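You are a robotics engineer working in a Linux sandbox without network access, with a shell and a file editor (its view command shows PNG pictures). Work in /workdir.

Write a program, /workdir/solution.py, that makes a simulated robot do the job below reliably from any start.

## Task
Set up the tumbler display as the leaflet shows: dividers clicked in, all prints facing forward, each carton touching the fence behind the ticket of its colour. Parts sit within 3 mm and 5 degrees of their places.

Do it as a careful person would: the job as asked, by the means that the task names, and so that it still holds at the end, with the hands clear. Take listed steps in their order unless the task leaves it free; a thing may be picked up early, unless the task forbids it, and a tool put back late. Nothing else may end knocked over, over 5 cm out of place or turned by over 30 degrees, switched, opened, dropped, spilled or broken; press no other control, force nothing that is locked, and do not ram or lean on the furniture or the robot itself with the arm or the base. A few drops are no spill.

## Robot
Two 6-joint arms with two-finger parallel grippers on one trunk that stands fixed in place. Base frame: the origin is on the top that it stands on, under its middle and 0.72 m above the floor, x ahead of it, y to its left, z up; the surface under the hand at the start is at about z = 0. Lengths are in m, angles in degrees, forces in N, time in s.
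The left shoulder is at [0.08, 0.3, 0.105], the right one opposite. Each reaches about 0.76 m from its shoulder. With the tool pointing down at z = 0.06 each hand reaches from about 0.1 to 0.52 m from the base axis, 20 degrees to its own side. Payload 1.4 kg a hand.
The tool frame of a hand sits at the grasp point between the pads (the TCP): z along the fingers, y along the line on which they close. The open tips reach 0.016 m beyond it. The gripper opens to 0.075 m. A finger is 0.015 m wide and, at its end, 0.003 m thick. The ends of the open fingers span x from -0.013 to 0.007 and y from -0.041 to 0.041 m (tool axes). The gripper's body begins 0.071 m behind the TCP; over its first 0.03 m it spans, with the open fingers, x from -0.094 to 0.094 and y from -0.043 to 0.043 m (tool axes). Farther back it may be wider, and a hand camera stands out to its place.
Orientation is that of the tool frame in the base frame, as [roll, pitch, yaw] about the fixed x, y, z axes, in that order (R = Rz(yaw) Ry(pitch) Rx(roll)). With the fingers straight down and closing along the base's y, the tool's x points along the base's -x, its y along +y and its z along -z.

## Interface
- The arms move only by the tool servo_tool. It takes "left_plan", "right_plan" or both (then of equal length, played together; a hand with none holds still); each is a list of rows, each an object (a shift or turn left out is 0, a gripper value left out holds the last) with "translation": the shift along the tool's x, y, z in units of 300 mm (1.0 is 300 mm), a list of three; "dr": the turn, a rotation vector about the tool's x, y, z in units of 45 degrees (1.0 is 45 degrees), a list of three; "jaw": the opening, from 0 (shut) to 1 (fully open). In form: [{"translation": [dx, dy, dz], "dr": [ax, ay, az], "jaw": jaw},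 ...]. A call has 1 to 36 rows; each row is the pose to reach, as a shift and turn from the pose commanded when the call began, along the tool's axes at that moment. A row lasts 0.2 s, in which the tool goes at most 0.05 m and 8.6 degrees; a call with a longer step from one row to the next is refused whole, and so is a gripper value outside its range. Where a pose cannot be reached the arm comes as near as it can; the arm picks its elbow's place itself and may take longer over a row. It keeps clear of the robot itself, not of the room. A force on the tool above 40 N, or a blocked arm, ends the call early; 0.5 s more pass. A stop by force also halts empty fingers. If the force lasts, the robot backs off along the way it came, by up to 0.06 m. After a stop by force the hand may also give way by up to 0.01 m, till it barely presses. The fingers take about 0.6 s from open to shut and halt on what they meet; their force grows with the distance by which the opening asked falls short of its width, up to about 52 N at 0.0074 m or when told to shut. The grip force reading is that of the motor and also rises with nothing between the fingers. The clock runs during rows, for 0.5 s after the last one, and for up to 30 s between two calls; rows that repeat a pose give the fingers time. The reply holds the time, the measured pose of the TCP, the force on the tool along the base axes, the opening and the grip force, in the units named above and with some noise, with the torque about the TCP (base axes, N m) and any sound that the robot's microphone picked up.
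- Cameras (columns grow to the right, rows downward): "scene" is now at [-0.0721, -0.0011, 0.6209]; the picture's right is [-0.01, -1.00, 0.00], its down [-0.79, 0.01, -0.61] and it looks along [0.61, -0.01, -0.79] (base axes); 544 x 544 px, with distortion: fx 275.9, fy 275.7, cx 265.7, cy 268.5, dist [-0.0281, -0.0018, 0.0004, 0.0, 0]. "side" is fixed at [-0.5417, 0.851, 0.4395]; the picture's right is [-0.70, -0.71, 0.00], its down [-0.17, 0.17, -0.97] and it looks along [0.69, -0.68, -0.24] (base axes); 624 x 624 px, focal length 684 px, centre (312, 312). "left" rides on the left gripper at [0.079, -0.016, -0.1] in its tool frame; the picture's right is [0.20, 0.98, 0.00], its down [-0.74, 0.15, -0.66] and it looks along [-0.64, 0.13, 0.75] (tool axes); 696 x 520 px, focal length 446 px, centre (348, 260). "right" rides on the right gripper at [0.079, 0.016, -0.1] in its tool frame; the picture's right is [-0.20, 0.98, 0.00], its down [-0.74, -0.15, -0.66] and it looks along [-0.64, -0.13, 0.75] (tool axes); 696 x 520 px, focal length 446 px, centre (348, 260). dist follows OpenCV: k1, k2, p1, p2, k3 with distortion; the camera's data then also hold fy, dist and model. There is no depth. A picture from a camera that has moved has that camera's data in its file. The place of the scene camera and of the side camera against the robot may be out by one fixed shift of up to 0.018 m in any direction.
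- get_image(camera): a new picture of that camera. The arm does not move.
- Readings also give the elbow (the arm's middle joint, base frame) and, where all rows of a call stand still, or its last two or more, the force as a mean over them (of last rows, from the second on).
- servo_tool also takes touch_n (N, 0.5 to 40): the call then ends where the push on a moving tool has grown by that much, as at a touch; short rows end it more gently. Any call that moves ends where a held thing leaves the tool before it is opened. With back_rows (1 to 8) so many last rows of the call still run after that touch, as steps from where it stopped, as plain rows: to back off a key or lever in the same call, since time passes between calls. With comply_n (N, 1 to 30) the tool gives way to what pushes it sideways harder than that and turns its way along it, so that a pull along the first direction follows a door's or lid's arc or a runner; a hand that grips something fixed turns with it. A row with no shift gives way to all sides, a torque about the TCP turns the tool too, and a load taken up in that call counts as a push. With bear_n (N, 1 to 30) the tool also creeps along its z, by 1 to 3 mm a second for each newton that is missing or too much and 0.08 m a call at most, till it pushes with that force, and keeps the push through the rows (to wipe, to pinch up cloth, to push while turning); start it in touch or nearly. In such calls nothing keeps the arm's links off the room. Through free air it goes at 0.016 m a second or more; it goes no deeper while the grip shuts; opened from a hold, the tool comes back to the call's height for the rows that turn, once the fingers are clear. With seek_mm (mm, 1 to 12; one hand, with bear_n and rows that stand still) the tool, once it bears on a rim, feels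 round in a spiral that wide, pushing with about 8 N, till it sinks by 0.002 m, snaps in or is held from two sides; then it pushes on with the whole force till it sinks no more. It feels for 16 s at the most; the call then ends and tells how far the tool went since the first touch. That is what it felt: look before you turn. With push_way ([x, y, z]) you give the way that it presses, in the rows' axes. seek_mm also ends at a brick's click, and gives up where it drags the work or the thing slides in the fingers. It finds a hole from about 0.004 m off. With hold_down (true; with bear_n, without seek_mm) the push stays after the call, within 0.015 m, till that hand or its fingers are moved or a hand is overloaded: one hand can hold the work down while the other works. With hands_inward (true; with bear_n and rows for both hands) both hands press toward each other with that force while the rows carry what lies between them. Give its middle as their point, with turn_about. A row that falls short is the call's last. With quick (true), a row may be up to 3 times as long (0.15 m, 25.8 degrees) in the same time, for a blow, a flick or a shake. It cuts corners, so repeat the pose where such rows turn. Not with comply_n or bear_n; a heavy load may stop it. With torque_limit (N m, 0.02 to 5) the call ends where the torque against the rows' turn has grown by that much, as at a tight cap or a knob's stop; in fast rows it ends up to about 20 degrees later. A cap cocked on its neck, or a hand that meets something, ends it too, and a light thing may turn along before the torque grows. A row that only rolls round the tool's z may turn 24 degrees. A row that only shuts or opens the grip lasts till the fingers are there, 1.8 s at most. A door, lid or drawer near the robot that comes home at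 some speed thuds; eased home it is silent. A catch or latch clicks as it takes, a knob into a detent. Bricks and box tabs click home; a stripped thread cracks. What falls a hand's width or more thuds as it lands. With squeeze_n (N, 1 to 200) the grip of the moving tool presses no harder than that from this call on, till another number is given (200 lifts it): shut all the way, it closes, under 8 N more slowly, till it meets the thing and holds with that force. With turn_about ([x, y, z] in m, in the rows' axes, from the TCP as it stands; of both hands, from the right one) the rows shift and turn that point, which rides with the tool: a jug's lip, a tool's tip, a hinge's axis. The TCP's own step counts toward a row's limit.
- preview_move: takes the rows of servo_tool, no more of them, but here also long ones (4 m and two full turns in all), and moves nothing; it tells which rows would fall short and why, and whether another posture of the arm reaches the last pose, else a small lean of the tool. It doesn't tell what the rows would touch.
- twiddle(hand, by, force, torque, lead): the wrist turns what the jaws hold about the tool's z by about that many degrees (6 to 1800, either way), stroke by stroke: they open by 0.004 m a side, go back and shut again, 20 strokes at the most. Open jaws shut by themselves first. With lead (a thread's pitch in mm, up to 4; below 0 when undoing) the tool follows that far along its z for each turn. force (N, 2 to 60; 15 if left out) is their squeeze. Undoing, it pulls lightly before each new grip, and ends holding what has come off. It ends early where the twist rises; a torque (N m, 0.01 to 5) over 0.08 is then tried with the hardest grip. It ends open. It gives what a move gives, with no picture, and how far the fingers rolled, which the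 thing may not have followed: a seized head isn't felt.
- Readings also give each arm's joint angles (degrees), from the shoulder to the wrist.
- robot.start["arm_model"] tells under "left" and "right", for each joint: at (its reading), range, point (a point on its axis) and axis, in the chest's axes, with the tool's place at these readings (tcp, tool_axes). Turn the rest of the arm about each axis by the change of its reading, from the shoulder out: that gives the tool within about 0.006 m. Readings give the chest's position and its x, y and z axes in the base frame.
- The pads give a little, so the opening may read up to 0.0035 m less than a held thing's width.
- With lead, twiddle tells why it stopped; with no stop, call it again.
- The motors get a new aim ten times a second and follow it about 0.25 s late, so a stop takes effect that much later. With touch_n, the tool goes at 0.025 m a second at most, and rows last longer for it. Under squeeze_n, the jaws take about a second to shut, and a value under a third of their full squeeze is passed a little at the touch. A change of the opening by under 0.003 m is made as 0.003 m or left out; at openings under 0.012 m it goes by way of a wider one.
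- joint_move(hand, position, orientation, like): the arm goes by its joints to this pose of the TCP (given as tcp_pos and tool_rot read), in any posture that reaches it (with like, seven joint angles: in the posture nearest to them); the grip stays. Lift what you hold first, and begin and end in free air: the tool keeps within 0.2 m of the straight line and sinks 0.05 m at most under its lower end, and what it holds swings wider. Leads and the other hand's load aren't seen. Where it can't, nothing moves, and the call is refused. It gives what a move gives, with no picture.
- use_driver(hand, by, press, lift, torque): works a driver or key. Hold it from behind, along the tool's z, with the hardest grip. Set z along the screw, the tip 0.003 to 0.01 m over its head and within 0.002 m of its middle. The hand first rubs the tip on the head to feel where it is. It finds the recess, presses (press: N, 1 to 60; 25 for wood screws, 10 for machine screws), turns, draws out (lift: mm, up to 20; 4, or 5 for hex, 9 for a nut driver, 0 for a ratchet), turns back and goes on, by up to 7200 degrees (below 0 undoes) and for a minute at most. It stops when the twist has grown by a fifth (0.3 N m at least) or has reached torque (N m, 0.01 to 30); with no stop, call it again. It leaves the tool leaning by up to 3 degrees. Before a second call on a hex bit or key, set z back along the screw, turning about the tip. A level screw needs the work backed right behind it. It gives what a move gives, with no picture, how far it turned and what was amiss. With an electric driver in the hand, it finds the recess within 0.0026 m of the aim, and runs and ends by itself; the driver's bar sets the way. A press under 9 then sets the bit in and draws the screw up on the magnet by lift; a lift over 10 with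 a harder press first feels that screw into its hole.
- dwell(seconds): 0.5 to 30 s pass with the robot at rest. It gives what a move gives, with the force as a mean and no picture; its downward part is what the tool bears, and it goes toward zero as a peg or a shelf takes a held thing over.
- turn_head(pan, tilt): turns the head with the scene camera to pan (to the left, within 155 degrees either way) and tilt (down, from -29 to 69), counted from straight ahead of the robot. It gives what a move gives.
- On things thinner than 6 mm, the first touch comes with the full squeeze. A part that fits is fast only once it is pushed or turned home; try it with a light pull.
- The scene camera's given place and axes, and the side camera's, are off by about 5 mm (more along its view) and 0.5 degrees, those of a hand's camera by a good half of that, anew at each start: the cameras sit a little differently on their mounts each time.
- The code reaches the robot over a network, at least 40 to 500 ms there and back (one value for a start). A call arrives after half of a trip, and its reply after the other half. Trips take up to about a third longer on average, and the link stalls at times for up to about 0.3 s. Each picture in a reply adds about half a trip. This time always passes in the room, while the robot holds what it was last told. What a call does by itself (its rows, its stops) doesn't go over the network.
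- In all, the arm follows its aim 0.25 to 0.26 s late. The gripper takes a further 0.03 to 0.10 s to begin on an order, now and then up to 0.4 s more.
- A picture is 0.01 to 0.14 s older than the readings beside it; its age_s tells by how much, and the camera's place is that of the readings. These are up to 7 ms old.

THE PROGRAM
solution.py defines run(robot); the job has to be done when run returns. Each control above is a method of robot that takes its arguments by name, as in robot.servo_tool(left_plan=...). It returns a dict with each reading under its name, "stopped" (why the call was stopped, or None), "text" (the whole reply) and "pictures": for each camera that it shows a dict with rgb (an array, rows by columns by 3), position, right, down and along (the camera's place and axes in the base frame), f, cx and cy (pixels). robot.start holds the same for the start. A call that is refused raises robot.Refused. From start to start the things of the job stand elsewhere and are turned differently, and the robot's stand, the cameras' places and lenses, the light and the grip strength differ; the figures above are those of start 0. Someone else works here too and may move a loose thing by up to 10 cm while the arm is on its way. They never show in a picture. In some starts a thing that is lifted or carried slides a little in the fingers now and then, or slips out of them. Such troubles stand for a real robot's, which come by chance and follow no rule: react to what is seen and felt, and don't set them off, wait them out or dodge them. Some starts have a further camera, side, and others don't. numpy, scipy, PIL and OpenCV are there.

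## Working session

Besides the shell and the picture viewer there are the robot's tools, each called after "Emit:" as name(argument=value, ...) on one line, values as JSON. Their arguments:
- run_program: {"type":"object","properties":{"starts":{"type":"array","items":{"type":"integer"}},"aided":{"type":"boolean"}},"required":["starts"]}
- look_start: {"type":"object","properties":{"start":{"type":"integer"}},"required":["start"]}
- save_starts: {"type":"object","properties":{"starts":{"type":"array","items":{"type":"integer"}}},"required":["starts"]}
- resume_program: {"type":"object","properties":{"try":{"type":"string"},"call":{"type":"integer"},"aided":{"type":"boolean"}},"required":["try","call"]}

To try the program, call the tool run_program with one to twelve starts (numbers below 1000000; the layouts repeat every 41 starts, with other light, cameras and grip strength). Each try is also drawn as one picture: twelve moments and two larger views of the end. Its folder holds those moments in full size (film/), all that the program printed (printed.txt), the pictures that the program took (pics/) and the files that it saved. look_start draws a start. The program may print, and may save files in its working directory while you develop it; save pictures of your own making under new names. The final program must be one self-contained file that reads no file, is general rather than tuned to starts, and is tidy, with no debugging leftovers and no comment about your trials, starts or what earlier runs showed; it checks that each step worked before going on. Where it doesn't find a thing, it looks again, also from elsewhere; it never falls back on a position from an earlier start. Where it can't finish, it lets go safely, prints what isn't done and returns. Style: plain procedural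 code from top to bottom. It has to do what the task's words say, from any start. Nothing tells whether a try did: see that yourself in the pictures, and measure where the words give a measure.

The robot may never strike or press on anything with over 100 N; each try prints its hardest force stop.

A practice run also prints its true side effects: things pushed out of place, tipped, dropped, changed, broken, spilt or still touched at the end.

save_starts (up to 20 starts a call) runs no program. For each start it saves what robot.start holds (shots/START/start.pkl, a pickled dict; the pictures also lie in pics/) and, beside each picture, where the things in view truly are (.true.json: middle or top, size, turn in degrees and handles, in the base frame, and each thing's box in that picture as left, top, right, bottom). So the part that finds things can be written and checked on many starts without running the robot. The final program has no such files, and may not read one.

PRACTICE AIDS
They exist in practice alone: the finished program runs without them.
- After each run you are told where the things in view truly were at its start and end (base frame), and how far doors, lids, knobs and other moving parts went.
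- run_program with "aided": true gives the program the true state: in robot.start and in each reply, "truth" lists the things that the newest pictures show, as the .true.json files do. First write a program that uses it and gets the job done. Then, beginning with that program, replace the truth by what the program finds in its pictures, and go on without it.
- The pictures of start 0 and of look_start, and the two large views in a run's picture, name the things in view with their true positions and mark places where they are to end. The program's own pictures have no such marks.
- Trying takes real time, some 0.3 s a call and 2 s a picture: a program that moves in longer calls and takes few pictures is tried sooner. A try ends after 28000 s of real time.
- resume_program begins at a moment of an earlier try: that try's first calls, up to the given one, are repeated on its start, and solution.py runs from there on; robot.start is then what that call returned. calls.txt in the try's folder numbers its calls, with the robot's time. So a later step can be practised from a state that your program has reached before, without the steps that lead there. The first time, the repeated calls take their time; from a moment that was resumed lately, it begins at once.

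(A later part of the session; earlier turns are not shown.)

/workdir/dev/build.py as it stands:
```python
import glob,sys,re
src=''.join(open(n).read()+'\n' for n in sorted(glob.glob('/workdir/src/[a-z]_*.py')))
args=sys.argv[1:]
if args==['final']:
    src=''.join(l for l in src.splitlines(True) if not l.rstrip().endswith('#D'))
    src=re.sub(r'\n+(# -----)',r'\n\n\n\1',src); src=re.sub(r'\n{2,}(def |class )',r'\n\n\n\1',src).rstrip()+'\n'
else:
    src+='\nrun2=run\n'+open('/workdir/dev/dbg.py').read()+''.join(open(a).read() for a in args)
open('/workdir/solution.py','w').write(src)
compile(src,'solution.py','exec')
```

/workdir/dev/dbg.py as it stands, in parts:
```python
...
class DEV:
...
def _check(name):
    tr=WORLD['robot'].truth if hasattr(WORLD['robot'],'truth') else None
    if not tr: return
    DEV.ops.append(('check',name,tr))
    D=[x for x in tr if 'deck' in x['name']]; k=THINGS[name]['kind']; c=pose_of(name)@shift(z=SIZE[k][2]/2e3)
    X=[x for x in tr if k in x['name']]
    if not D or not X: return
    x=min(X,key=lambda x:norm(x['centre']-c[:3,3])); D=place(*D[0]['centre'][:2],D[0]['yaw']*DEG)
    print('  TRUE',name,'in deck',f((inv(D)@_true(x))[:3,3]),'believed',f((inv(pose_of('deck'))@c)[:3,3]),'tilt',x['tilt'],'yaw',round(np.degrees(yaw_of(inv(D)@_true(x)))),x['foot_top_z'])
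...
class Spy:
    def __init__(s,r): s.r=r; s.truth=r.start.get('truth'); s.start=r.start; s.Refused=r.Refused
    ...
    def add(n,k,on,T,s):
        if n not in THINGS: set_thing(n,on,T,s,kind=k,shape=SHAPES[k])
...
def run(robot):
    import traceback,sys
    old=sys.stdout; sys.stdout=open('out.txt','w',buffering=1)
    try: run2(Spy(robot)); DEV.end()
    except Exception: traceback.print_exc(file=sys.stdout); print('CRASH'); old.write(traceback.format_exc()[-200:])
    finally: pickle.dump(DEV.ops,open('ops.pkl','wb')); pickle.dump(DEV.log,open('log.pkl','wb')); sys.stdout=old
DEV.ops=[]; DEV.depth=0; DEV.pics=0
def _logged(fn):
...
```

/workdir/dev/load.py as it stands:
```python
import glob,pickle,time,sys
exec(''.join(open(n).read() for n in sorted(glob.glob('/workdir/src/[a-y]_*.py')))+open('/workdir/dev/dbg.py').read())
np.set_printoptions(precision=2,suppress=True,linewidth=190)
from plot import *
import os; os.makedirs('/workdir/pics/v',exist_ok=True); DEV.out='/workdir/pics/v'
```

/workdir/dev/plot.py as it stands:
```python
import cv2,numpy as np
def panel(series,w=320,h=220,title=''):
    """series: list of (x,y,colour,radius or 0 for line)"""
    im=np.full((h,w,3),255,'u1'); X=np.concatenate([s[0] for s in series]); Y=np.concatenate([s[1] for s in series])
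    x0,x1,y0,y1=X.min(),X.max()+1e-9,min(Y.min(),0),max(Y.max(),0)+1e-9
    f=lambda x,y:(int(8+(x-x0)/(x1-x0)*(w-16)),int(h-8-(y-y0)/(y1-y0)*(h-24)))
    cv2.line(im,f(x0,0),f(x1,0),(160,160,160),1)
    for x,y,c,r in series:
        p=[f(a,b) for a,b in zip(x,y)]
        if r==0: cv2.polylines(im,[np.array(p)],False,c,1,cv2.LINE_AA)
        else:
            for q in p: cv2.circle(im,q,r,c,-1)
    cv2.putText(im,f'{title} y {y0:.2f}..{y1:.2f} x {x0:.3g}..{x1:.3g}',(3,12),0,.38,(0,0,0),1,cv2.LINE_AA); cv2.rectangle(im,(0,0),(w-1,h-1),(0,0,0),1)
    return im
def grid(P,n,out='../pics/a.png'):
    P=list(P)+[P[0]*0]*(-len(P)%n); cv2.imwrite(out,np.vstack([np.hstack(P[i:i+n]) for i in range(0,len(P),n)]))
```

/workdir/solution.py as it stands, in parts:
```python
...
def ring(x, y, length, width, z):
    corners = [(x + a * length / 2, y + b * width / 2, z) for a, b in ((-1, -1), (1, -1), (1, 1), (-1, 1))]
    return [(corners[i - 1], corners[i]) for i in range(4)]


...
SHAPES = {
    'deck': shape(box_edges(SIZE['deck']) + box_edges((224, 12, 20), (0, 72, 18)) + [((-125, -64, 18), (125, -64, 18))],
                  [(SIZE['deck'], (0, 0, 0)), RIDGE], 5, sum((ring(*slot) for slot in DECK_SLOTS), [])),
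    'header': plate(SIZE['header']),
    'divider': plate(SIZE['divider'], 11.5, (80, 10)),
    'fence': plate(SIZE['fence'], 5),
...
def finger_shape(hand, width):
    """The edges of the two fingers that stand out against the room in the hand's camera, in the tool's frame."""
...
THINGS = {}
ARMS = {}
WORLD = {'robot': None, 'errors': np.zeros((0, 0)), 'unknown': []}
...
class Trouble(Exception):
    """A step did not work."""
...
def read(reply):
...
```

```bash
cd /workdir/dev; python3 - <<'EOF'
s=open('dbg.py').read()
a=s.index('DEV.ops=[]')
s=s[:a]+'''DEV.pics=0; DEV.ring=[]; DEV.troubles=0
def snapshot():
    import copy
    return copy.deepcopy(({n:{k:v for k,v in t.items() if k!='shape'} for n,t in THINGS.items()},{h:dict(a,heard='') for h,a in ARMS.items()},WORLD['errors'],DEV.pics,DEV.n))
def restore(s):
    import copy
    T,A,WORLD['errors'],DEV.pics,DEV.n=copy.deepcopy(s); THINGS.clear(); THINGS.update(T); ARMS.update(A)
    for n,t in THINGS.items(): t['shape']=SHAPES.get(t['kind'] or n) if 'fingers' not in n else finger_shape(n.split()[0],.075)
_take_view=take_view
def take_view(eye):
    DEV.ring=DEV.ring[-11:]+[(eye,snapshot())]
    return _take_view(eye)
def _trouble(self,*a):
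    Exception.__init__(self,*a)
    if 'OFFLINE' in globals(): return
    import traceback
    DEV.troubles+=1; print('RAISE',DEV.troubles,*a,'@',' '.join(x.name for x in traceback.extract_stack()[-7:-1]),'call',len(DEV.log)+DEV.pics)
    if DEV.troubles<12: pickle.dump(DEV.ring+[('now',snapshot())],open(f'trouble{DEV.troubles}.pkl','wb'))
Trouble.__init__=_trouble
'''
s=s.replace("    DEV.ops.append(('check',name,tr))\n","").replace("pickle.dump(DEV.ops,open('ops.pkl','wb')); ","")
open('dbg.py','w').write(s)
s=open('load.py').read(); open('load.py','w').write('OFFLINE=1\n'+s)
EOF
cat > names.py <<'EOF'
import symtable,builtins,sys,ast
src=open('/workdir/solution.py').read(); t=symtable.symtable(src,'s','exec')
top={s.get_name() for s in t.get_symbols() if s.is_assigned() or s.is_imported() or s.is_namespace()}|set(dir(builtins)); used=set()
def walk(t):
    for s in t.get_symbols():
        if s.is_global() and s.is_referenced():
            used.add(s.get_name())
            if s.get_name() not in top: print('undefined',s.get_name(),'in',t.get_name())
        if t.get_type()=='function' and s.is_local() and s.get_name() in top-set(dir(builtins)) and len(s.get_name())>2: print('shadows',s.get_name(),'in',t.get_name())
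        if t.get_type()=='function' and s.is_local() and not s.is_referenced() and not s.is_parameter() and s.get_name()!='_' and not t.get_children(): print('unused',s.get_name(),'in',t.get_name())
    for c in t.get_children(): walk(c)
walk(t); print('unused globals',top-used-set(dir(builtins))); print('long lines',[i+1 for i,l in enumerate(src.splitlines()) if len(l)>125][:60], len(src.splitlines()))
EOF
python3 build.py final && python3 names.py; python3 build.py
```

```text
shadows hand in joint_frames
shadows hand in fk
shadows hand in ik
shadows hand in jacobian
shadows hand in angles_near
shadows hand in camera_mount
shadows hand in hand_balls
shadows hand in arm_balls
unused corners in ring
shadows blur in fit
shadows hand in finger_shape
shadows hand in sag
shadows hand in true_angles
shadows hand in motor_angles
shadows hand in take_view
shadows hand in other
shadows hand in read
shadows hand in check_grips
shadows hand in send
shadows hand in in_rows
unused marks in in_rows
shadows hand in drive
shadows kind in drive
shadows hand in glide
shadows hand in grip
shadows hand in clearance
shadows hand in find_way
shadows hand in travel
shadows hand in park
unused model in blur
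unused uv in blur
shadows hand in watch
shadows kind in search
shadows kind in homes
shadows kind in parts_for
shadows kind in grasp_set
unused tilts in grasp_set
shadows spots in grasp_set
unused z in grasp_set
shadows kind in entering
shadows kind in taking
shadows kind in setting
shadows hand in ease
shadows kind in grasp_scores
unused boxes in grasp_scores
unused how in grasp_scores
shadows hand in grasp_scores
shadows hand in best_grasp
shadows hand in close_on
shadows kind in close_on
shadows hand in let_go
shadows hand in take
shadows kind in take
shadows held in take
shadows hand in put
unused foot in put
shadows hand in hover
shadows hand in release
shadows kind in release
shadows hand in find_slot
shadows kind in find_slot
shadows hand in insert
shadows kind in insert
shadows hand in insert_ticket
shadows hand in set_down
shadows hand in move_carton
shadows hand in shelve
shadows kind in deck_ease
shadows hand in deck_ease
shadows take in deck_ease
shadows hand in deck_way
shadows hand in deck_grasp
shadows hand in drag_deck
shadows hand in begin
shadows hand in way_up
shadows hand in calibrate
shadows kind in find
shadows hand in lambda
shadows hand in survey
shadows hand in inspect
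shadows hand in get_to_know
shadows colour in get_to_know
shadows hand in held
shadows hand in ease_of_held
shadows kind in ease_of_held
shadows hand in set_in
shadows hand in put_back
shadows kind in fetch
shadows hand in fetch
shadows kind in do_step
shadows hand in do_step
shadows hand in get_clear
shadows hand in recover
shadows hand in lambda
shadows hand in run
shadows kind in genexpr
unused globals {'grasp_set', 'run', 'doubt_between'}
long lines [586, 619, 901, 905, 940, 993, 1098, 1265, 1295, 1323, 1420, 1421, 1432, 1457] 1844
```

Emit:
run_program(starts=[56,44], aided=true)

```text
start 56: the program ran to its end; ended at 407 s after 215 calls; force stops 1, the hardest at 45 N; side effects: none; picture: runs/025_start56/film.png
truly, at the start (base frame, m): display deck middle [0.302, -0.273, 0.019], turned -21.0 degrees; front fence middle [0.388, 0.05, 0.023], turned -90.0 degrees; header board middle [0.434, 0.05, 0.1], turned -90.0 degrees; little tumbler carton middle [0.402, -0.576, 0.063], turned 49.0 degrees; yellow price ticket middle [0.22, -0.53, 0.024], turned -90.0 degrees; little tumbler carton middle [0.297, -0.543, 0.063], turned 66.0 degrees; pink price ticket middle [0.22, -0.592, 0.024], turned -90.0 degrees; little tumbler carton middle [0.374, -0.448, 0.063], turned 92.0 degrees; blue price ticket middle [0.22, -0.468, 0.024], turned -90.0 degrees; lane divider middle [0.26, 0.08, 0.034], turned -90.0 degrees; lane divider middle [0.26, 0.04, 0.034], turned -90.0 degrees; lane divider middle [0.26, 0.0, 0.034], turned -90.0 degrees; lane divider middle [0.26, -0.04, 0.034], turned -90.0 degrees; leaflet middle [0.6, -0.411, 0.133], turned -90.0 degrees; tumbler shipping case middle [0.65, 0.26, 0.068], turned -87.0 degrees
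truly, at the end (base frame, m): display deck middle [0.307, -0.264, 0.019], turned -59.0 degrees; front fence middle [0.388, 0.05, 0.023], turned -90.0 degrees; header board middle [0.371, -0.226, 0.102], turned -59.0 degrees; little tumbler carton middle [0.402, -0.576, 0.063], turned 49.0 degrees; yellow price ticket middle [0.22, -0.53, 0.024], turned -90.0 degrees; little tumbler carton middle [0.297, -0.543, 0.063], turned 66.0 degrees; pink price ticket middle [0.22, -0.592, 0.024], turned -90.0 degrees; little tumbler carton middle [0.374, -0.448, 0.063], turned 92.0 degrees; blue price ticket middle [0.22, -0.468, 0.024], turned -90.0 degrees; lane divider middle [0.262, -0.176, 0.036], turned -59.0 degrees; lane divider middle [0.26, 0.044, 0.034], turned -90.0 degrees; lane divider middle [0.26, -0.004, 0.034], turned -90.0 degrees; lane divider middle [0.26, -0.04, 0.034], turned -90.0 degrees
^^^^^^^^^^^^^^^^^^^^^^^^^^^^^^^^^^^^^^^^
  File "solution.py", line 839, in blur
    here, model = pose_of(name), THINGS[name]['shape']
                                 ~~~~~~^^^^^^
KeyError: 'right'

start 44: the program ran to its end; ended at 1100 s after 698 calls; force stops 0; side effects: none; picture: runs/025_start44/film.png
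truly, at the start (base frame, m): display deck middle [0.311, -0.156, 0.019], turned -84.0 degrees; front fence middle [0.338, 0.15, 0.023], turned -90.0 degrees; header board middle [0.384, 0.15, 0.1], turned -90.0 degrees; little tumbler carton middle [0.415, -0.436, 0.063], turned 83.0 degrees; yellow price ticket middle [0.17, -0.43, 0.024], turned -90.0 degrees; little tumbler carton middle [0.282, -0.507, 0.063], turned 37.0 degrees; pink price ticket middle [0.17, -0.492, 0.024], turned -90.0 degrees; little tumbler carton middle [0.321, -0.35, 0.063], turned 23.0 degrees; blue price ticket middle [0.17, -0.368, 0.024], turned -90.0 degrees; lane divider middle [0.21, 0.18, 0.034], turned -90.0 degrees; lane divider middle [0.21, 0.14, 0.034], turned -90.0 degrees; lane divider middle [0.21, 0.1, 0.034], turned -90.0 degrees; lane divider middle [0.21, 0.06, 0.034], turned -90.0 degrees; tumbler shipping case middle [0.6, 0.36, 0.068], turned -87.0 degrees; leaflet middle [0.558, -0.138, 0.133], turned -98.0 degrees
truly, at the end (base frame, m): display deck middle [0.292, -0.107, 0.019], turned -14.0 degrees; front fence middle [0.28, -0.159, 0.025], turned -14.0 degrees; header board middle [0.309, -0.035, 0.102], turned -14.0 degrees; little tumbler carton middle [0.224, -0.109, 0.081], turned -20.0 degrees; yellow price ticket middle [0.17, -0.43, 0.024], turned -90.0 degrees; little tumbler carton middle [0.327, -0.14, 0.092], turned 35.0 degrees; pink price ticket middle [0.17, -0.492, 0.024], turned -90.0 degrees; little tumbler carton middle [0.321, -0.35, 0.063], turned 23.0 degrees; blue price ticket middle [0.17, -0.368, 0.024], turned -90.0 degrees; lane divider middle [0.198, -0.076, 0.036], turned -14.0 degrees; lane divider middle [0.262, -0.092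, 0.036], turned -14.0 degrees; lane divider middle [0.326, -0.107, 0.036], turned -14.0 degrees; lane divider middle [0.39, -0.123, 0.036], turned -14.0 degrees
```

```bash
cd /workdir/runs; grep -v '^    \|^$' 025_start56/out.txt | cut -c1-170 | tail -n +1 | head -130
```

```text
  find header rack [0.67 0.66 0.64] [437.2 60.5 0.0 | -0.0 -0.0 -90.1]
  find leaflet stand [0.71 0.71 0.71] [510.9 -403.0 0.0 | -0.0 -0.0 -92.1]
  find deck [0.80 0.80 0.80] [302.5 -258.4 0.0 | 0.0 0.0 -21.6]
  find divider rack [0.73 0.73 0.73] [262.7 34.7 0.0 | 0.0 0.0 179.7]
  find yellow carton [0.50 0.50 0.50] [399.0 -559.7 0.0 | -0.0 -0.0 -134.1]
  find pink carton [0.75 0.75 0.75] [295.1 -528.6 0.0 | 0.0 0.0 64.6]
  find blue carton [0.72 0.72 0.70] [373.1 -434.9 0.0 | -0.0 -0.0 -178.5]
  find ticket rack [0.46 0.45 0.45] [218.4 -518.9 0.0 | -0.0 -0.0 -90.4]
  ticket ticket 1 blue [0.0 0.0 1.6] [0.56 0.00 0.00 0.00]
  ticket ticket 2 yellow [1.8 0.0 0.0] [0.54 0.00 0.00 0.00]
  ticket ticket 3 pink [0.0 1.9 0.0] [0.48 0.00 0.00 0.00]
  deck ease [0.46 0.46 0.46 0.46 0.00 0.00 0.00 0.00 0.00 0.00 0.00 0.00] 0.424415783923225
   candidate [292.3 -257.7 0.0 | 0.0 0.0 -62.2] [1.00 0.98 -0.02 1.00]
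DRAG right deck [0.0 72.0 38.0 | 0.0 180.0 0.0] 4 of 4 [292.3 -277.7 0.0 | -0.0 -0.0 -22.2] [292.3 -257.7 0.0 | 0.0 0.0 -62.2]
  gripped 0.0119 [0.1 -0.1 1.5 | 0.2 0.1 -0.1]
  drag 1 [11.2 -14.9 0.0 | -0.0 0.0 18.8] lag [0.0 0.0 0.0 | -0.0 -0.0 0.0] grip [-0.3 0.8 -0.4 | 1.8 2.0 4.4] 0.0136 [-2.9 -0.4  0.9]
  drag 1 [11.8 -13.7 0.0 | -0.0 0.0 12.0] lag [-15.6 13.0 -0.1 | -0.0 0.1 16.8] grip [-0.2 2.1 -0.8 | 4.3 2.1 12.7] 0.0177 [-2.  -2.4  0.7]
  drag 2 [13.5 -9.2 0.0 | -0.0 -0.0 11.3] lag [-22.5 23.0 -0.1 | -0.0 0.1 27.0] grip [-1.4 3.1 -1.9 | 5.4 1.8 20.2] 0.0223 [-6.7 -1.8  1.8]
  drag 3 [13.4 -3.4 0.0 | 0.0 -0.0 11.3] lag [-25.6 28.6 -0.1 | -0.1 0.1 34.8] grip [-3.2 4.1 -5.9 | 4.4 1.1 27.5] 0.0261 [-4.  -0.7  7.9]
  drag 3 [12.0 -1.9 0.0 | 0.0 -0.0 4.7] lag [-29.6 28.4 -0.1 | -0.1 0.2 43.4] grip [-2.5 3.6 -6.0 | 4.5 -0.4 30.6] 0.027 [-0.4  0.8  5.4]
  drag 3 [10.8 -1.3 0.0 | 0.0 -0.0 2.4] lag [-25.2 28.8 -0.1 | -0.1 0.2 47.0] grip [-2.1 3.5 -5.5 | 3.7 -1.4 32.1] 0.0278 [-1.3 -3.1  6.3]
  deck ease [0.50 0.38 0.38 0.38 0.38 0.38 0.38 0.38 0.38 0.38 0.38 0.38] 0.9145005928034301
PLAN header 0 0.4737059935790957 left [-80.0 0.0 130.0 | 0.0 135.0 0.0]
  gripped 0.0032 [1.9 0.1 0.9 | 0.0 0.0 -0.3]
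  ways [50.8 51.4 22.5 23.6] -1 -1
  offset [-4.4 -6.2 55.3 | 4.9 -1.7 -0.7] sd [0.3 0.3 0.3 | 0.2 0.2 0.2] [array([-1.3, -0.3, -1. ])]
  TRUE header in deck [-6.8 56.6 159.0] believed [-7.2 56.3 159.8] tilt 5 yaw -1 [0.062, 0.257]
  offset [2.5 0.2 36.9 | 5.1 -2.9 -0.4] sd [0.3 0.2 0.2 | 0.2 0.1 0.1] [array([ 1.4, -3. ,  0.9])]
  TRUE header in deck [-1.8 62.9 143.0] believed [-2.4 62.8 143.7] tilt 6 yaw 0 [0.043, 0.243]
  offset [0.2 0.3 19.2 | 4.6 -3.2 0.2] sd [0.3 0.3 0.3 | 0.2 0.2 0.1] [array([ 0.7,  1.4, -2.9])]
  TRUE header in deck [-5.3 65.0 127.0] believed [-5.2 64.8 126.5] tilt 5 yaw 0 [0.026, 0.227]
  offset [0.6 0.3 -0.3 | -0.3 0.1 0.1] sd [0.3 0.3 0.2 | 0.2 0.2 0.1] [array([-1.8,  2.7,  2.2])]
  TRUE header in deck [0.7 73.1 102.0] believed [0.8 72.7 101.7] tilt 0 yaw 0 [0.007, 0.197]
  press 5 [-1.6 -1.7 -1.8 | -0.2 0.1 -0.2] [ 1.2 -3.2  7.2] []
  offset [0.5 0.0 -0.2 | -0.2 -0.1 0.0] sd [0.3 0.3 0.2 | 0.2 0.2 0.1] [array([ 1.2, -3.2,  7.2])]
  TRUE header in deck [0.7 73.1 102.0] believed [0.3 72.5 101.8] tilt 0 yaw 0 [0.007, 0.197]
  offset [0.5 -0.0 -0.4 | -1.0 0.1 0.1] sd [0.3 0.3 0.2 | 0.2 0.2 0.1] []
  TRUE header in deck [0.7 73.1 102.0] believed [0.6 73.6 101.6] tilt 1 yaw 0 [0.007, 0.197]
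DONE header [0.5 -0.0 -0.4 | -1.0 0.1 0.1]
  deck ease [0.44 0.44 0.44 0.44 0.44 0.44 0.44 0.44 0.44 0.44 0.44] 0.9382248969586667
PLAN divider 1 -99 0.5606695190415754 right [24.0 -0.0 36.4 | -178.5 0.0 23.5]
  gripped 0.0029 [0.1 -0.3 -1.3 | -0.0 0.1 -0.2]
  ways [-0.7 -0.8 1.7 -5.0] 1 -1
  offset [-1.0 3.7 43.9 | 6.4 1.4 -0.1] sd [0.4 0.2 0.4 | 0.3 0.4 0.3] [array([-1.3,  0.3,  0. ])]
  TRUE divider 1 in deck [-98.1 7.6 80.0] believed [-98.4 8.3 80.7] tilt 7 yaw 90 [0.051, 0.109]
  offset [-1.6 3.2 14.4 | 6.5 2.0 0.4] sd [2.0 0.3 2.0 | 0.4 2.0 0.4] [array([4. , 0.8, 1.4])]
  TRUE divider 1 in deck [-98.6 6.8 55.0] believed [-99.3 8.5 51.6] tilt 9 yaw 90 [0.021, 0.088]
  stopped: None ["right hand out of reach, approached as far as the arm can: row 22 (row 22: the arm would meet the robot's body; short by 0.004 m and 1.0 degrees)"]
  offset [-0.8 0.2 4.7 | 7.4 9.1 1.0] sd [0.4 0.3 0.3 | 0.3 0.5 0.4] [array([0.9, 0.2, 0.7])]
  TRUE divider 1 in deck [-102.0 3.0 45.0] believed [-103.5 3.9 46.3] tilt 12 yaw 90 [0.009, 0.081]
  stopped: None ["right hand out of reach, approached as far as the arm can: row 1 (row 1: the arm would meet the robot's body; short by 0.003 m and 1.0 degrees)"]
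  offset [-0.5 -0.6 11.1 | 7.6 9.2 0.8] sd [0.4 0.3 0.3 | 0.3 0.5 0.3] [array([0.3, 1.8, 1.1])]
  TRUE divider 1 in deck [-102.0 3.0 45.0] believed [-103.3 4.0 46.5] tilt 12 yaw 90 [0.009, 0.081]
  stopped: None ["right hand out of reach, approached as far as the arm can: row 2 (row 2: the arm would meet the robot's body; short by 0.004 m and 2.0 degrees)"]
  press 12 [0.1 -0.5 11.0 | 7.6 9.2 0.8] [1.5 1.8 0.1] []
  stopped: None ["right hand out of reach, approached as far as the arm can: row 2 (row 2: the arm would meet the robot's body; short by 0.005 m and 2.0 degrees)"]
  press 18 [0.1 -0.5 11.0 | 7.6 9.2 0.8] [0.6 2.5 0.6] []
  stopped: None ["right hand out of reach, approached as far as the arm can: row 1 (row 1: the arm would meet the robot's body; short by 0.004 m and 1.0 degrees)"]
  press 24 [0.1 -0.5 11.0 | 7.6 9.2 0.8] [ 1.2  1.5 -0.1] []
  stopped: None ["right hand out of reach, approached as far as the arm can: row 1 (row 1: the arm would meet the robot's body; short by 0.004 m and 1.0 degrees)"]
  press 30 [0.1 -0.5 10.9 | 7.6 9.2 0.8] [2.9 1.6 0. ] []
  stopped: None ["right hand out of reach, approached as far as the arm can: row 2 (row 2: the arm would meet the robot's body; short by 0.006 m and 2.0 degrees)"]
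  press 35 [-0.0 -0.5 10.9 | 7.6 9.3 0.8] [ 1.4  1.7 -0.3] []
  stopped: None ["right hand out of reach, approached as far as the arm can: row 1 (row 1: the arm would meet the robot's body; short by 0.004 m and 1.0 degrees)"]
RAISE 1 the divider 1 does not go home @ run run persist do_step set_in insert call 114
Trouble: the divider 1 does not go home
  ways [6.5 6.1 -4.5 -11.8] -1 -1
  offset [2.2 6.5 41.0 | 7.3 -5.9 -1.3] sd [0.4 0.2 0.4 | 0.3 0.4 0.3] [array([-0.3,  0.9,  0. ])]
  TRUE divider 1 in deck [-96.7 8.0 80.0] believed [-97.1 9.0 80.7] tilt 9 yaw 89 [0.047, 0.113]
  offset [-0.1 6.1 17.0 | 7.1 -5.9 -0.6] sd [0.3 0.2 0.4 | 0.2 0.4 0.3] [array([0.3, 0.1, 0.8])]
  TRUE divider 1 in deck [-96.5 10.2 56.0] believed [-97.1 11.2 56.7] tilt 9 yaw 90 [0.022, 0.089]
  offset [0.0 0.6 2.6 | 6.6 -6.6 -0.2] sd [0.3 0.3 0.4 | 0.3 0.5 0.3] [array([-4.2, -2.1,  2.1])]
  TRUE divider 1 in deck [-101.0 10.5 42.0] believed [-102.0 11.5 42.8] tilt 9 yaw 90 [0.008, 0.076]
  offset [-2.5 0.1 -0.5 | -0.5 0.2 0.2] sd [2.2 0.5 2.6 | 0.5 2.9 0.6] [array([-1.8,  0.1,  6.6])]
  TRUE divider 1 in deck [-98.1 7.6 37.0] believed [-98.7 10.4 35.5] tilt 1 yaw 90 [0.009, 0.065]
  press 12 [-0.3 -2.4 -1.3 | -0.8 -0.6 0.1] [-1.1 -0.3 12.9] []
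  stopped: None ["right hand out of reach, approached as far as the arm can: row 2 (row 2: the arm would meet the robot's body; short by 0.005 m and 1.0 degrees)"]
  press 18 [-0.3 -2.3 -1.3 | -0.8 -0.6 0.1] [-0.2 -1.5 11.5] []
  stopped: None ["right hand out of reach, approached as far as the arm can: row 1 (row 1: the arm would meet the robot's body; short by 0.003 m and 1.0 degrees)"]
  press 24 [-0.3 -2.3 -1.3 | -0.8 -0.6 0.1] [ 0.  -0.9 12.3] []
  stopped: None ["right hand out of reach, approached as far as the arm can: row 1 (row 1: the arm would meet the robot's body; short by 0.003 m and 1.0 degrees)"]
  press 30 [-0.3 -2.3 -1.3 | -0.8 -0.6 0.1] [-1.   0.4 12.1] []
  stopped: None ["right hand out of reach, approached as far as the arm can: row 2 (row 2: the arm would meet the robot's body; short by 0.006 m and 1.0 degrees)"]
  press 35 [-0.3 -2.3 -1.3 | -0.8 -0.6 0.1] [-0.8 -0.2 12.4] []
  stopped: None ["right hand out of reach, approached as far as the arm can: row 1 (row 1: the arm would meet the robot's body; short by 0.006 m and 1.0 degrees)"]
RAISE 2 the divider 1 does not go home @ run run persist do_step set_in insert call 139
Trouble: the divider 1 does not go home
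  ways [6.0 5.7 -3.9 -11.3] -1 -1
  offset [-0.9 11.2 45.0 | 7.5 -5.3 -2.0] sd [0.3 0.2 0.4 | 0.3 0.4 0.3] [array([ 0.2, -0.1, -0.5])]
  TRUE divider 1 in deck [-93.8 10.9 84.0] believed [-93.1 11.7 84.2] tilt 9 yaw 89 [0.051, 0.116]
  offset [-5.8 11.4 22.3 | 7.8 -4.7 -1.3] sd [0.3 0.2 0.4 | 0.2 0.4 0.3] [array([1.9, 2.1, 3.1])]
  TRUE divider 1 in deck [-92.9 16.2 60.0] believed [-92.4 16.3 61.1] tilt 9 yaw 89 [0.028, 0.092]
  offset [-6.7 11.5 22.0 | 8.5 -4.0 -1.1] sd [0.3 0.2 0.3 | 0.2 0.4 0.3] [array([-5.6, -2.3, 12.3])]
  TRUE divider 1 in deck [-92.9 16.2 60.0] believed [-92.6 16.8 60.4] tilt 9 yaw 90 [0.028, 0.091]
  offset [-5.5 15.5 22.7 | 8.3 -4.5 -1.4] sd [0.3 0.2 0.3 | 0.2 0.4 0.3] [array([-3.9, -2.8,  1.1])]
  TRUE divider 1 in deck [-89.0 15.0 60.0] believed [-88.7 15.9 61.3] tilt 9 yaw 89 [0.028, 0.093]
  offset [-6.9 14.3 22.2 | 9.0 -4.0 -1.6] sd [0.3 0.2 0.3 | 0.2 0.4 0.3] [array([-8.9, -6. , 11. ])]
  TRUE divider 1 in deck [-90.7 16.0 60.0] believed [-90.4 17.0 60.4] tilt 10 yaw 89 [0.028, 0.091]
  offset [-4.0 13.3 22.7 | 8.2 -4.2 -1.4] sd [0.3 0.2 0.3 | 0.2 0.4 0.3] [array([-0.9, -0.9,  0.1])]
  TRUE divider 1 in deck [-90.9 13.8 60.0] believed [-90.9 14.2 61.1] tilt 9 yaw 89 [0.028, 0.092]
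  offset [-6.8 8.9 22.0 | 7.7 -3.2 -1.1] sd [0.3 0.2 0.3 | 0.2 0.4 0.3] [array([-11.1,  -5.6,   9.5])]
  TRUE divider 1 in deck [-94.0 14.5 59.0] believed [-94.7 16.4 59.9] tilt 8 yaw 89 [0.028, 0.09]
  offset [1.1 12.6 18.8 | 7.6 -6.1 -0.6] sd [0.3 0.2 0.3 | 0.2 0.4 0.3] [array([-2.8, -2.1, -1. ])]
  TRUE divider 1 in deck [-91.2 9.3 58.0] believed [-90.8 10.2 58.7] tilt 10 yaw 90 [0.024, 0.091]
  offset [4.6 0.5 3.1 | 5.9 -7.5 -0.0] sd [0.3 0.2 0.4 | 0.2 0.4 0.3] [array([-8.5, -4.8,  0.2])]
  TRUE divider 1 in deck [-102.2 6.6 43.0] believed [-101.6 7.4 43.9] tilt 10 yaw 91 [0.008, 0.078]
  offset [-0.5 -0.1 2.0 | -1.3 -0.9 0.0] sd [0.3 0.3 0.3 | 0.3 0.4 0.4] [array([-0.9, -0.1,  4.7])]
  TRUE divider 1 in deck [-98.9 8.1 37.0] believed [-98.5 8.9 38.0] tilt 2 yaw 90 [0.008, 0.066]
  press 12 [1.0 -1.1 1.0 | -1.6 -1.1 0.0] [-3.7  0.1 14.6] []
  press 18 [2.7 -1.5 -0.5 | -2.1 -1.4 0.1] [-3.2  2.  17.2] []
  stopped: None ["right hand out of reach, approached as far as the arm can: row 6 (row 6: the arm would meet the robot's body; short by 0.004 m and 1.0 degrees)"]
  press 24 [4.9 -3.1 -3.1 | -1.9 -1.9 0.4] [-3.8  2.3 18.2] ['heard: snap']
  stopped: None ["right hand out of reach, approached as far as the arm can: row 1 (row 1: the arm would meet the robot's body; short by 0.005 m and 1.0 degrees)"]
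  stopped: None ["right hand out of reach, approached as far as the arm can: row 1 (row 1: the arm would meet the robot's body; short by 0.008 m and 1.0 degrees)"]
  offset [-0.7 -0.1 0.5 | 0.1 0.8 -0.0] sd [0.3 0.3 0.3 | 0.2 0.4 0.3] []
  TRUE divider 1 in deck [-99.5 7.3 36.0] believed [-99.1 8.3 36.5] tilt 0 yaw 90 [0.008, 0.064]
DONE divider 1 [-0.7 -0.1 0.5 | 0.1 0.8 -0.0]
  deck ease [0.72 0.72 0.72 0.64 0.64 0.64 0.64 0.58 0.58 0.58] 1.0
PLAN divider 2 -33 0.7430366894069665 right [12.0 -0.0 35.7 | -176.5 0.0 35.1]
  stopped: stopped in row 1 (right hand): the force on the tool passed its limit at 45 N (the readings are from after the stop); the commanded pose is now the measured on
  gripped 0.0061 [41.3 -27.5 -6.5 | 5.0 9.7 -4.5]
  ways [0.6 -1.0 -27.3 -11.9] -1 -1
  offset [-7.2 1.1 75.3 | 7.1 -0.8 -0.7] sd [0.7 0.9 1.3 | 0.8 1.1 0.7] [array([0.6, 0.3, 1. ])]
  TRUE divider 2 in deck [-99.5 7.3 36.0] believed [-35.9 15.6 111.6] tilt 0 yaw 90 [0.008, 0.064]
  offset [-0.9 11.1 -4.1 | 8.5 -2.2 -1.1] sd [0.6 1.1 2.0 | 0.8 1.8 0.8] [array([-2.2,  0.3,  6. ])]
  TRUE divider 2 in deck [-98.1 7.6 37.0] believed [-26.9 10.1 33.1] tilt 1 yaw 90 [0.008, 0.066]
RAISE 3 the divider 2 is not where it was @ do_step set_in insert find_slot measure lose call 208
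Trouble: the divider 2 is not where it was
  no way right [1 19 30 36 44 49 54 60 66 90 107 83 52] [22 -12 122 61 5 -9] [-25 -30 72 48 0 0]
RAISE 4 there is no clear way for the arm @ persist recover get_clear park travel find_way call 210
```

```bash
cd /workdir/runs; grep -n -A16 'PLAN divider 2' 025_start56/out.txt | cut -c1-330; grep -n -B2 -A12 "RAISE 4" 025_start56/out.txt | cut -c1-200 | tail -12;  grep -v '^    \|^$\|TRUE\|offset' 025_start44/out.txt | cut -c1-150 | head -90
```

```text
348:PLAN divider 2 -33 0.7430366894069665 right [12.0 -0.0 35.7 | -176.5 0.0 35.1]
349-    travel right 1 gap [-5 33 27 107 9] [-5.3] [67 19 91 61 21 66]
350-    v131 right divider rack ok 0.77/263 z=2.1 [-4.2 -5.3 3.3 | -0.9 0.5 0.0]
351-    v131 right divider 2 ok 0.97/28 z=3.4 [-0.2 0.7 0.2 | 11.3 -0.1 0.2]
352-    v132 right divider rack ok 0.79/261 z=1.0 [-2.6 0.6 -1.0 | 0.1 0.1 -0.2]
353-    v132 right divider 2 ok 0.79/26 z=0.9 [-0.0 0.0 0.0 | 0.3 -0.1 0.0]
354-  stopped: stopped in row 1 (right hand): the force on the tool passed its limit at 45 N (the readings are from after the stop); the commanded pose is now the measured one []
355-  gripped 0.0061 [41.3 -27.5 -6.5 | 5.0 9.7 -4.5]
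356-    v133 right divider 2 MISS 0.00/0 z=0.0 [0.0 0.0 0.0 | 0.0 0.0 0.0]
357-  ways [0.6 -1.0 -27.3 -11.9] -1 -1
358-    travel right 1 gap [17 40 50 76 7] [7.2] [20 -17 128 61 6 -11]
359-    watch left ('divider 2', 'deck') 200 [6.01 6.20 6.39]
360-    travel left 0 gap [50 121 124 126 42] [41.2] [-43 -0 108 31 48 -88]
361-    v134 right deck ok 0.87/446 z=1.3 [-1.8 -4.4 -1.9 | -0.4 0.0 0.5]
362-    v135 left  deck ok 0.72/375 z=1.5 [-5.1 -3.0 7.5 | -1.3 -0.3 -0.0]
363-    v135 left  divider 2~ ok 0.73/39 z=3.0 [-1.6 0.2 34.2 | 0.0 4.1 -0.0]
364-    v136 right divider 2 MISS 0.00/0 z=0.0 [0.0 -0.0 -0.0 | -0.0 -0.0 0.0]
385-Trouble: there is no clear way for the arm
386-    travel right 6 gap [2 39 66 102 52] [-0.3] [-25 -30 72 48 0 0]
387-    v147 scene deck ok 0.82/670 z=0.1 [-0.0 -0.0 0.0 | 0.0 0.0 0.0]
388-    v147 scene leaflet stand ok 0.94/500 z=0.3 [0.0 0.1 -0.1 | -0.0 -0.0 -0.0]
389-    v147 scene yellow carton ok 0.82/200 z=0.1 [-0.0 -0.0 0.0 | 0.0 0.0 -0.0]
390-    v147 scene pink carton ok 0.91/231 z=0.1 [0.0 0.0 0.0 | 0.0 0.0 0.0]
391-    v147 scene blue carton ok 0.84/231 z=0.1 [-0.0 -0.0 -0.0 | -0.0 0.0 -0.0]
392-    watch left ('divider 2',) 196 [3.13 3.19 3.54]
393-    travel left 0 gap [50 124 127 126 65] [49.8] [-59 25 34 37 40 -103]
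394-Traceback (most recent call last):
395-  File "solution.py", line 1943, in run
396-    try: run2(Spy(robot)); DEV.end()
  find header rack [0.73 0.73 0.73] [380.0 165.9 0.0 | 0.0 0.0 -89.7]
  find leaflet stand [0.80 0.79 0.77] [468.1 -112.9 0.0 | -0.0 -0.0 -97.4]
  find deck [0.81 0.81 0.81] [306.2 -141.2 0.0 | 0.0 0.0 -84.4]
  find divider rack [0.64 0.64 0.39] [204.7 137.1 0.0 | -0.0 -0.0 -179.7]
  find yellow carton [0.45 0.45 0.44] [412.9 -420.6 0.0 | -0.0 -0.0 -98.6]
  find pink carton [0.66 0.66 0.66] [276.8 -494.1 0.0 | 0.0 0.0 36.2]
  find blue carton [0.60 0.59 0.57] [317.1 -334.5 0.0 | 0.0 0.0 23.2]
  find ticket rack [0.25 0.24 0.24] False
  find ticket rack [0.28 0.24 0.23] False
  find ticket rack [0.25 0.17 0.16] False
  find ticket rack [0.08 0.06 0.05] False
  find ticket rack [0.35 0.32 0.25] [162.8 -424.5 0.0 | 0.0 0.0 -89.4]
  ticket ticket 1 blue [0.0 0.0 0.9] [0.48 0.00 0.00 0.00]
  ticket ticket 2 yellow [0.9 0.0 0.0] [0.54 0.00 0.00 0.00]
  ticket ticket 3 pink [0.0 0.7 0.0] [0.53 0.00 0.00 0.00]
  deck ease [0.00 0.00 0.00 0.00 0.00 0.00 0.00 0.00 0.00 0.00 0.00 0.00] 0.0
   candidate [264.4 -136.6 0.0 | -0.0 -0.0 -164.7] [0.53 0.53 -0.04 1.00]
DRAG right deck [0.0 72.0 38.0 | -180.0 0.0 0.0] 8 of 8 [304.4 -156.6 0.0 | -0.0 0.0 -84.7] [264.4 -136.6 0.0 | -0.0 -0.0 -164.7]
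  gripped 0.0119 [0.4 0.1 -0.8 | 0.3 0.2 -0.1]
  drag 1 [13.4 24.3 0.0 | -0.0 0.0 19.6] lag [0.0 -0.0 0.0 | 0.0 -0.0 -0.0] grip [0.8 0.4 -0.5 | 2.1 0.4 4.8] 0.0136 [ 3.5 -0.4 -0.4]
  drag 1 [12.4 20.3 0.0 | -0.0 0.0 15.7] lag [2.9 18.7 -0.1 | -0.1 0.1 16.5] grip [0.8 1.9 -0.8 | 5.7 -0.1 16.5] 0.0194 [ 4.  -0.4  0.9]
  drag 1 [9.5 11.5 0.0 | -0.0 0.0 8.9] lag [0.1 33.5 -0.2 | -0.1 0.1 29.0] grip [0.4 2.6 -3.7 | 7.8 -0.2 23.5] 0.0223 [ 8.4 -4.6 -1.3]
  drag 2 [4.7 3.9 0.0 | -0.0 -0.0 10.5] lag [-4.5 42.0 -0.2 | -0.1 0.2 36.3] grip [0.2 3.2 -5.2 | 8.7 -1.1 30.6] 0.0261 [ 7.3 -2.3  2. ]
  drag 3 [2.8 -2.8 0.0 | -0.0 -0.0 12.5] lag [-4.5 43.5 -0.2 | -0.2 0.2 44.9] grip [-0.7 2.7 -13.5 | 8.1 -3.9 40.0] 0.0267 [ 8.6 -3.5  7.8]
DRAG right deck [0.0 72.0 38.0 | -180.0 0.0 0.0] 5 of 5 [280.3 -137.3 0.0 | -0.0 0.0 -111.7] [264.4 -136.6 0.0 | -0.0 -0.0 -164.7]
  gripped 0.0119 [-0.0 0.4 2.3 | -0.2 -0.0 -0.0]
  drag 1 [3.0 -1.1 0.0 | -0.0 -0.0 19.4] lag [0.0 0.0 0.0 | -0.0 0.0 -0.0] grip [1.2 0.3 -0.7 | 0.3 -2.2 5.0] 0.0139 [0.5 6.7 1. ]
  drag 2 [-11.8 12.1 0.0 | -0.0 -0.0 20.0] lag [18.3 1.3 -0.0 | 0.0 -0.1 16.6] grip [3.0 1.5 -1.4 | 1.8 -6.8 13.9] 0.0183 [3.8 3.7 0.4]
  drag 2 [-4.0 6.8 0.0 | -0.0 -0.0 7.1] lag [34.0 15.7 0.0 | 0.0 -0.1 26.3] grip [4.5 1.8 -2.2 | 2.5 -10.0 20.2] 0.0209 [8.9 0.  1.8]
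  drag 3 [2.4 -2.7 0.0 | -0.0 -0.0 4.6] lag [40.9 24.9 0.1 | 0.0 -0.1 31.5] grip [6.0 2.0 -3.0 | 2.5 -9.2 22.4] 0.0232 [ 7.4 -4.1  0.2]
  drag 4 [8.2 -8.4 0.0 | -0.0 -0.0 4.9] lag [40.6 23.5 0.1 | 0.0 -0.1 34.4] grip [7.2 2.2 -3.6 | 1.4 -8.8 25.8] 0.0241 [ 5.6 -3.   4.9]
  drag 4 [8.7 -9.3 0.0 | -0.0 -0.0 1.5] lag [36.2 17.2 0.0 | 0.0 -0.1 37.8] grip [7.3 2.1 -4.2 | 0.2 -7.1 26.3] 0.0238 [ 2.7 -1.1  2.9]
  drag 4 [8.7 -9.0 0.0 | -0.0 -0.0 1.3] lag [29.6 9.2 0.0 | 0.0 -0.1 38.8] grip [7.2 1.9 -4.5 | -1.3 -5.5 26.1] 0.0238 [0.  3.8 3.3]
  drag 4 [7.5 -7.7 0.0 | -0.0 -0.0 -0.5] lag [23.1 1.5 0.0 | 0.0 -0.1 39.9] grip [7.2 1.6 -5.3 | -2.3 -3.5 25.4] 0.0238 [-1.9  6.2  2.8]
  drag 4 [6.0 -6.2 0.0 | -0.0 -0.0 -2.2] lag [15.6 -5.4 -0.0 | 0.0 -0.1 39.3] grip [7.0 1.2 -5.9 | -3.2 -1.4 24.2] 0.0232 [-3.8  5.2  4.1]
  drag 4 [5.6 -5.3 0.0 | -0.0 -0.0 -3.0] lag [7.3 -11.2 -0.0 | 0.0 -0.1 37.1] grip [6.5 0.8 -6.7 | -3.8 1.2 22.3] 0.0223 [-4.1  6.4  3. ]
  drag 4 [5.8 -5.3 0.0 | -0.0 0.0 -2.9] lag [-2.0 -15.9 -0.0 | 0.0 -0.1 34.3] grip [6.2 0.4 -7.4 | -4.2 3.5 20.6] 0.0215 [-8.4  7.9  2.2]
  deck ease [1.00 1.00 1.00 1.00 0.19 0.19 0.19 0.19 0.19 0.00 0.00 0.00] 0.5295494241266515
   candidate [257.2 -92.9 0.0 | 0.0 0.0 172.6] [0.66 0.64 -0.02 1.00]
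DRAG right deck [0.0 72.0 38.0 | -180.0 0.0 0.0] 2 of 2 [257.2 -132.9 0.0 | -0.0 0.0 -167.4] [257.2 -92.9 0.0 | 0.0 0.0 172.6]
  gripped 0.0119 [0.8 -0.5 1.2 | 0.2 0.2 0.1]
  drag 1 [1.3 35.6 0.0 | -0.0 -0.0 16.1] lag [0.0 0.0 0.0 | 0.0 0.0 -0.0] grip [1.2 1.3 -0.4 | 4.0 -0.9 4.1] 0.0139 [ 3.3 -7.3 -0.7]
  drag 1 [13.6 25.7 0.0 | -0.0 -0.0 8.9] lag [3.6 23.7 -0.1 | -0.0 0.0 10.2] grip [1.9 2.0 -1.7 | 8.2 1.5 8.8] 0.0168 [  0.6 -13.4   0.2]
  drag 1 [20.1 14.8 0.0 | -0.0 -0.0 4.7] lag [-7.4 41.9 -0.2 | -0.0 0.1 16.4] grip [1.1 2.7 -1.6 | 11.4 3.7 11.4] 0.018 [ -2.5 -15.3   1.8]
  drag 1 [21.1 11.0 0.0 | -0.0 -0.0 3.3] lag [-24.9 52.2 -0.3 | -0.1 0.1 20.3] grip [-0.1 3.2 -2.4 | 13.6 7.3 13.5] 0.0186 [ -7.7 -14.8   0.1]
DRAG right deck [0.0 72.0 38.0 | -180.0 0.0 0.0] 1 of 1 [234.6 -101.1 0.0 | 0.0 -0.0 175.8] [257.2 -92.9 0.0 | 0.0 0.0 172.6]
  gripped 0.0119 [-0.3 0.0 1.2 | -0.0 -0.1 0.0]
  drag 0 [21.4 11.2 0.0 | -0.0 0.0 3.0] lag [0.0 0.0 0.0 | 0.0 0.0 0.0] grip [-0.9 0.2 -0.5 | 1.3 3.4 0.4] 0.0122 [-5.6 -3.   0.4]
  drag 0 [21.4 11.4 0.0 | -0.0 0.0 3.0] lag [-16.4 9.1 0.0 | 0.0 -0.0 2.7] grip [-1.7 0.4 -0.6 | 2.5 7.0 0.8] 0.0125 [-7.2 -4.  -1.2]
  drag 0 [21.6 11.6 0.0 | -0.0 0.0 3.0] lag [-33.2 17.6 0.1 | 0.0 -0.0 5.4] grip [-2.5 0.7 -1.1 | 4.5 10.7 1.4] 0.013 [-11.   -6.8  -0.4]
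  drag 0 [16.5 8.0 0.0 | -0.0 0.0 4.6] lag [-50.6 25.6 0.1 | 0.0 -0.0 8.1] grip [-3.7 0.9 -2.0 | 5.8 13.2 4.8] 0.0142 [-13.6  -8.   -0.6]
  drag 0 [12.1 6.3 0.0 | -0.0 0.0 4.8] lag [-61.9 27.5 0.1 | 0.0 -0.0 12.4] grip [-4.3 1.3 -2.6 | 6.8 14.6 6.9] 0.0148 [-12.4  -3.    0.4]
DRAG right deck [0.0 72.0 38.0 | -180.0 0.0 0.0] 1 of 1 [244.3 -97.5 0.0 | -0.0 -0.0 177.7] [257.2 -92.9 0.0 | 0.0 0.0 172.6]
  gripped 0.0119 [-0.2 -0.7 -0.2 | -0.1 0.2 -0.0]
  drag 0 [11.9 6.5 0.0 | -0.0 0.0 4.8] lag [0.0 -0.0 0.0 | -0.0 0.0 0.0] grip [0.2 0.7 -0.2 | 0.5 1.2 0.3] 0.0119 [-2.3 -1.8  0.9]
  drag 0 [12.0 6.5 0.0 | -0.0 0.0 4.8] lag [-5.7 5.1 -0.0 | -0.0 -0.0 4.3] grip [-0.0 0.9 -0.3 | 1.3 2.4 0.9] 0.0122 [-1.4 -2.9  1.7]
  drag 0 [12.1 6.7 0.0 | -0.0 0.0 4.7] lag [-11.9 9.8 -0.0 | -0.0 -0.0 8.6] grip [0.0 1.2 -0.8 | 2.1 3.8 2.8] 0.0128 [-6.3 -4.6 -0.2]
  drag 0 [12.1 6.6 0.0 | -0.0 0.0 4.7] lag [-18.6 14.2 -0.0 | -0.1 -0.0 12.8] grip [0.0 1.4 -0.9 | 3.0 4.3 5.0] 0.0139 [-6.6 -4.1  0.9]
  drag 0 [12.2 6.6 0.0 | -0.0 0.0 4.8] lag [-25.5 17.9 -0.1 | -0.1 -0.0 17.1] grip [-0.1 1.8 -1.2 | 4.0 5.3 8.0] 0.0151 [-9.2 -4.5 -0.2]
  drag 0 [12.2 6.8 0.0 | -0.0 0.0 4.7] lag [-32.8 21.1 -0.1 | -0.1 -0.0 21.4] grip [0.0 2.3 -1.7 | 5.0 6.7 10.7] 0.0165 [-9.5 -3.3  0.5]
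  drag 0 [10.5 5.9 0.0 | -0.0 0.0 3.5] lag [-40.3 24.1 -0.1 | -0.1 -0.1 25.6] grip [0.1 2.9 -2.4 | 6.6 8.2 13.7] 0.018 [-12.   -1.5   0.4]
DRAG right deck [0.0 72.0 38.0 | -180.0 0.0 0.0] 1 of 1 [245.8 -97.2 0.0 | -0.0 -0.0 176.5] [257.2 -92.9 0.0 | 0.0 0.0 172.6]
  gripped 0.0119 [1.2 -0.2 0.7 | 0.1 0.2 -0.0]
  drag 0 [10.5 5.8 0.0 | -0.0 0.0 3.7] lag [0.0 0.0 -0.0 | -0.0 -0.0 -0.0] grip [-0.1 0.3 -0.1 | 0.5 1.1 0.3] 0.0119 [-3.6 -3.2 -0.4]
  drag 0 [10.6 5.9 0.0 | -0.0 0.0 3.6] lag [-5.5 4.9 -0.0 | -0.0 0.0 3.3] grip [-0.1 0.4 -0.4 | 1.1 1.9 0.6] 0.0122 [-5.1 -3.8  0.5]
  drag 0 [10.6 5.9 0.0 | -0.0 0.0 3.6] lag [-11.6 9.4 -0.1 | -0.0 0.0 6.5] grip [-0.3 0.6 -0.5 | 2.1 3.3 1.7] 0.0125 [-7.3 -8.7 -0.6]
  drag 0 [10.6 5.9 0.0 | -0.0 0.0 3.5] lag [-17.9 13.7 -0.1 | -0.0 0.0 9.7] grip [-0.4 0.8 -0.7 | 2.9 4.5 3.5] 0.0133 [-6.2 -4.5 -0.1]
  drag 0 [10.7 6.1 0.0 | -0.0 0.0 3.6] lag [-24.5 17.6 -0.1 | -0.1 0.0 12.9] grip [-0.6 1.1 -1.1 | 4.4 5.9 5.7] 0.0142 [-8.3 -6.3  0. ]
  drag 0 [10.8 6.2 0.0 | -0.0 0.0 3.5] lag [-31.4 21.3 -0.1 | -0.1 0.0 16.1] grip [-0.7 1.3 -1.2 | 5.2 7.1 7.1] 0.0148 [-4.3 -4.4  0.5]
  drag 0 [10.7 6.2 0.0 | -0.0 0.0 3.5] lag [-38.6 24.6 -0.2 | -0.1 0.0 19.2] grip [-0.9 1.6 -1.4 | 6.3 8.3 8.9] 0.0159 [-12.   -4.6   0.1]
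  deck ease [0.37 0.37 0.37 0.37 0.19 0.19 0.19 0.19 0.19 0.09 0.09 0.09] 0.650261123394385
PLAN header 0 0.5693439716242983 right [0.0 0.0 160.0 | -166.3 0.0 68.9]
  gripped 0.0032 [1.6 -0.9 4.4 | -0.1 0.2 0.2]
  ways [13.9 21.9 12.4 20.9] -1 -1
  press 5 [0.9 -0.2 -0.8 | -0.0 -0.3 0.1] [-0.9 -1.7  3.4] []
DONE header [-0.4 0.2 -0.3 | -0.3 -0.1 -0.1]
  deck ease [1.00 1.00 0.99 0.19 0.19 0.19 0.19 0.19 0.06 0.06 0.06] 0.664201991394706
PLAN divider 1 -99 0.9081632653061225 left [0.0 0.0 35.0 | -173.9 0.0 46.6]
  gripped 0.0029 [0.7 0.4 0.8 | 0.1 0.3 -0.1]
  ways [-0.2 -0.3 18.5 18.5] 1 -1
  press 12 [1.4 1.7 -2.3 | 0.3 -0.5 -0.2] [-1.1  1.1 12.1] ['heard: snap']
DONE divider 1 [-0.1 -0.1 -0.5 | 0.1 -0.0 -0.1]
  deck ease [1.00 0.99 0.19 0.19 0.19 0.19 0.19 0.11 0.11 0.11] 0.7092140765743192
PLAN divider 2 -33 0.9081632653061225 left [0.0 0.0 35.0 | -173.9 0.0 46.6]
  gripped 0.0029 [0.9 -0.7 0.5 | -0.2 0.1 0.2]
  ways [-0.6 -0.7 18.5 18.1] 1 -1
  press 12 [1.7 1.3 -2.0 | 0.2 -0.3 -0.1] [-2.5  2.3 11.2] ['heard: snap']
DONE divider 2 [-0.1 -0.2 -0.2 | 0.4 -0.1 -0.3]
  deck ease [0.99 0.19 0.19 0.19 0.19 0.19 0.06 0.06 0.06] 0.6329362384336467
PLAN divider 3 33 0.9081632653061225 left [0.0 0.0 35.0 | -173.9 0.0 46.6]
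```

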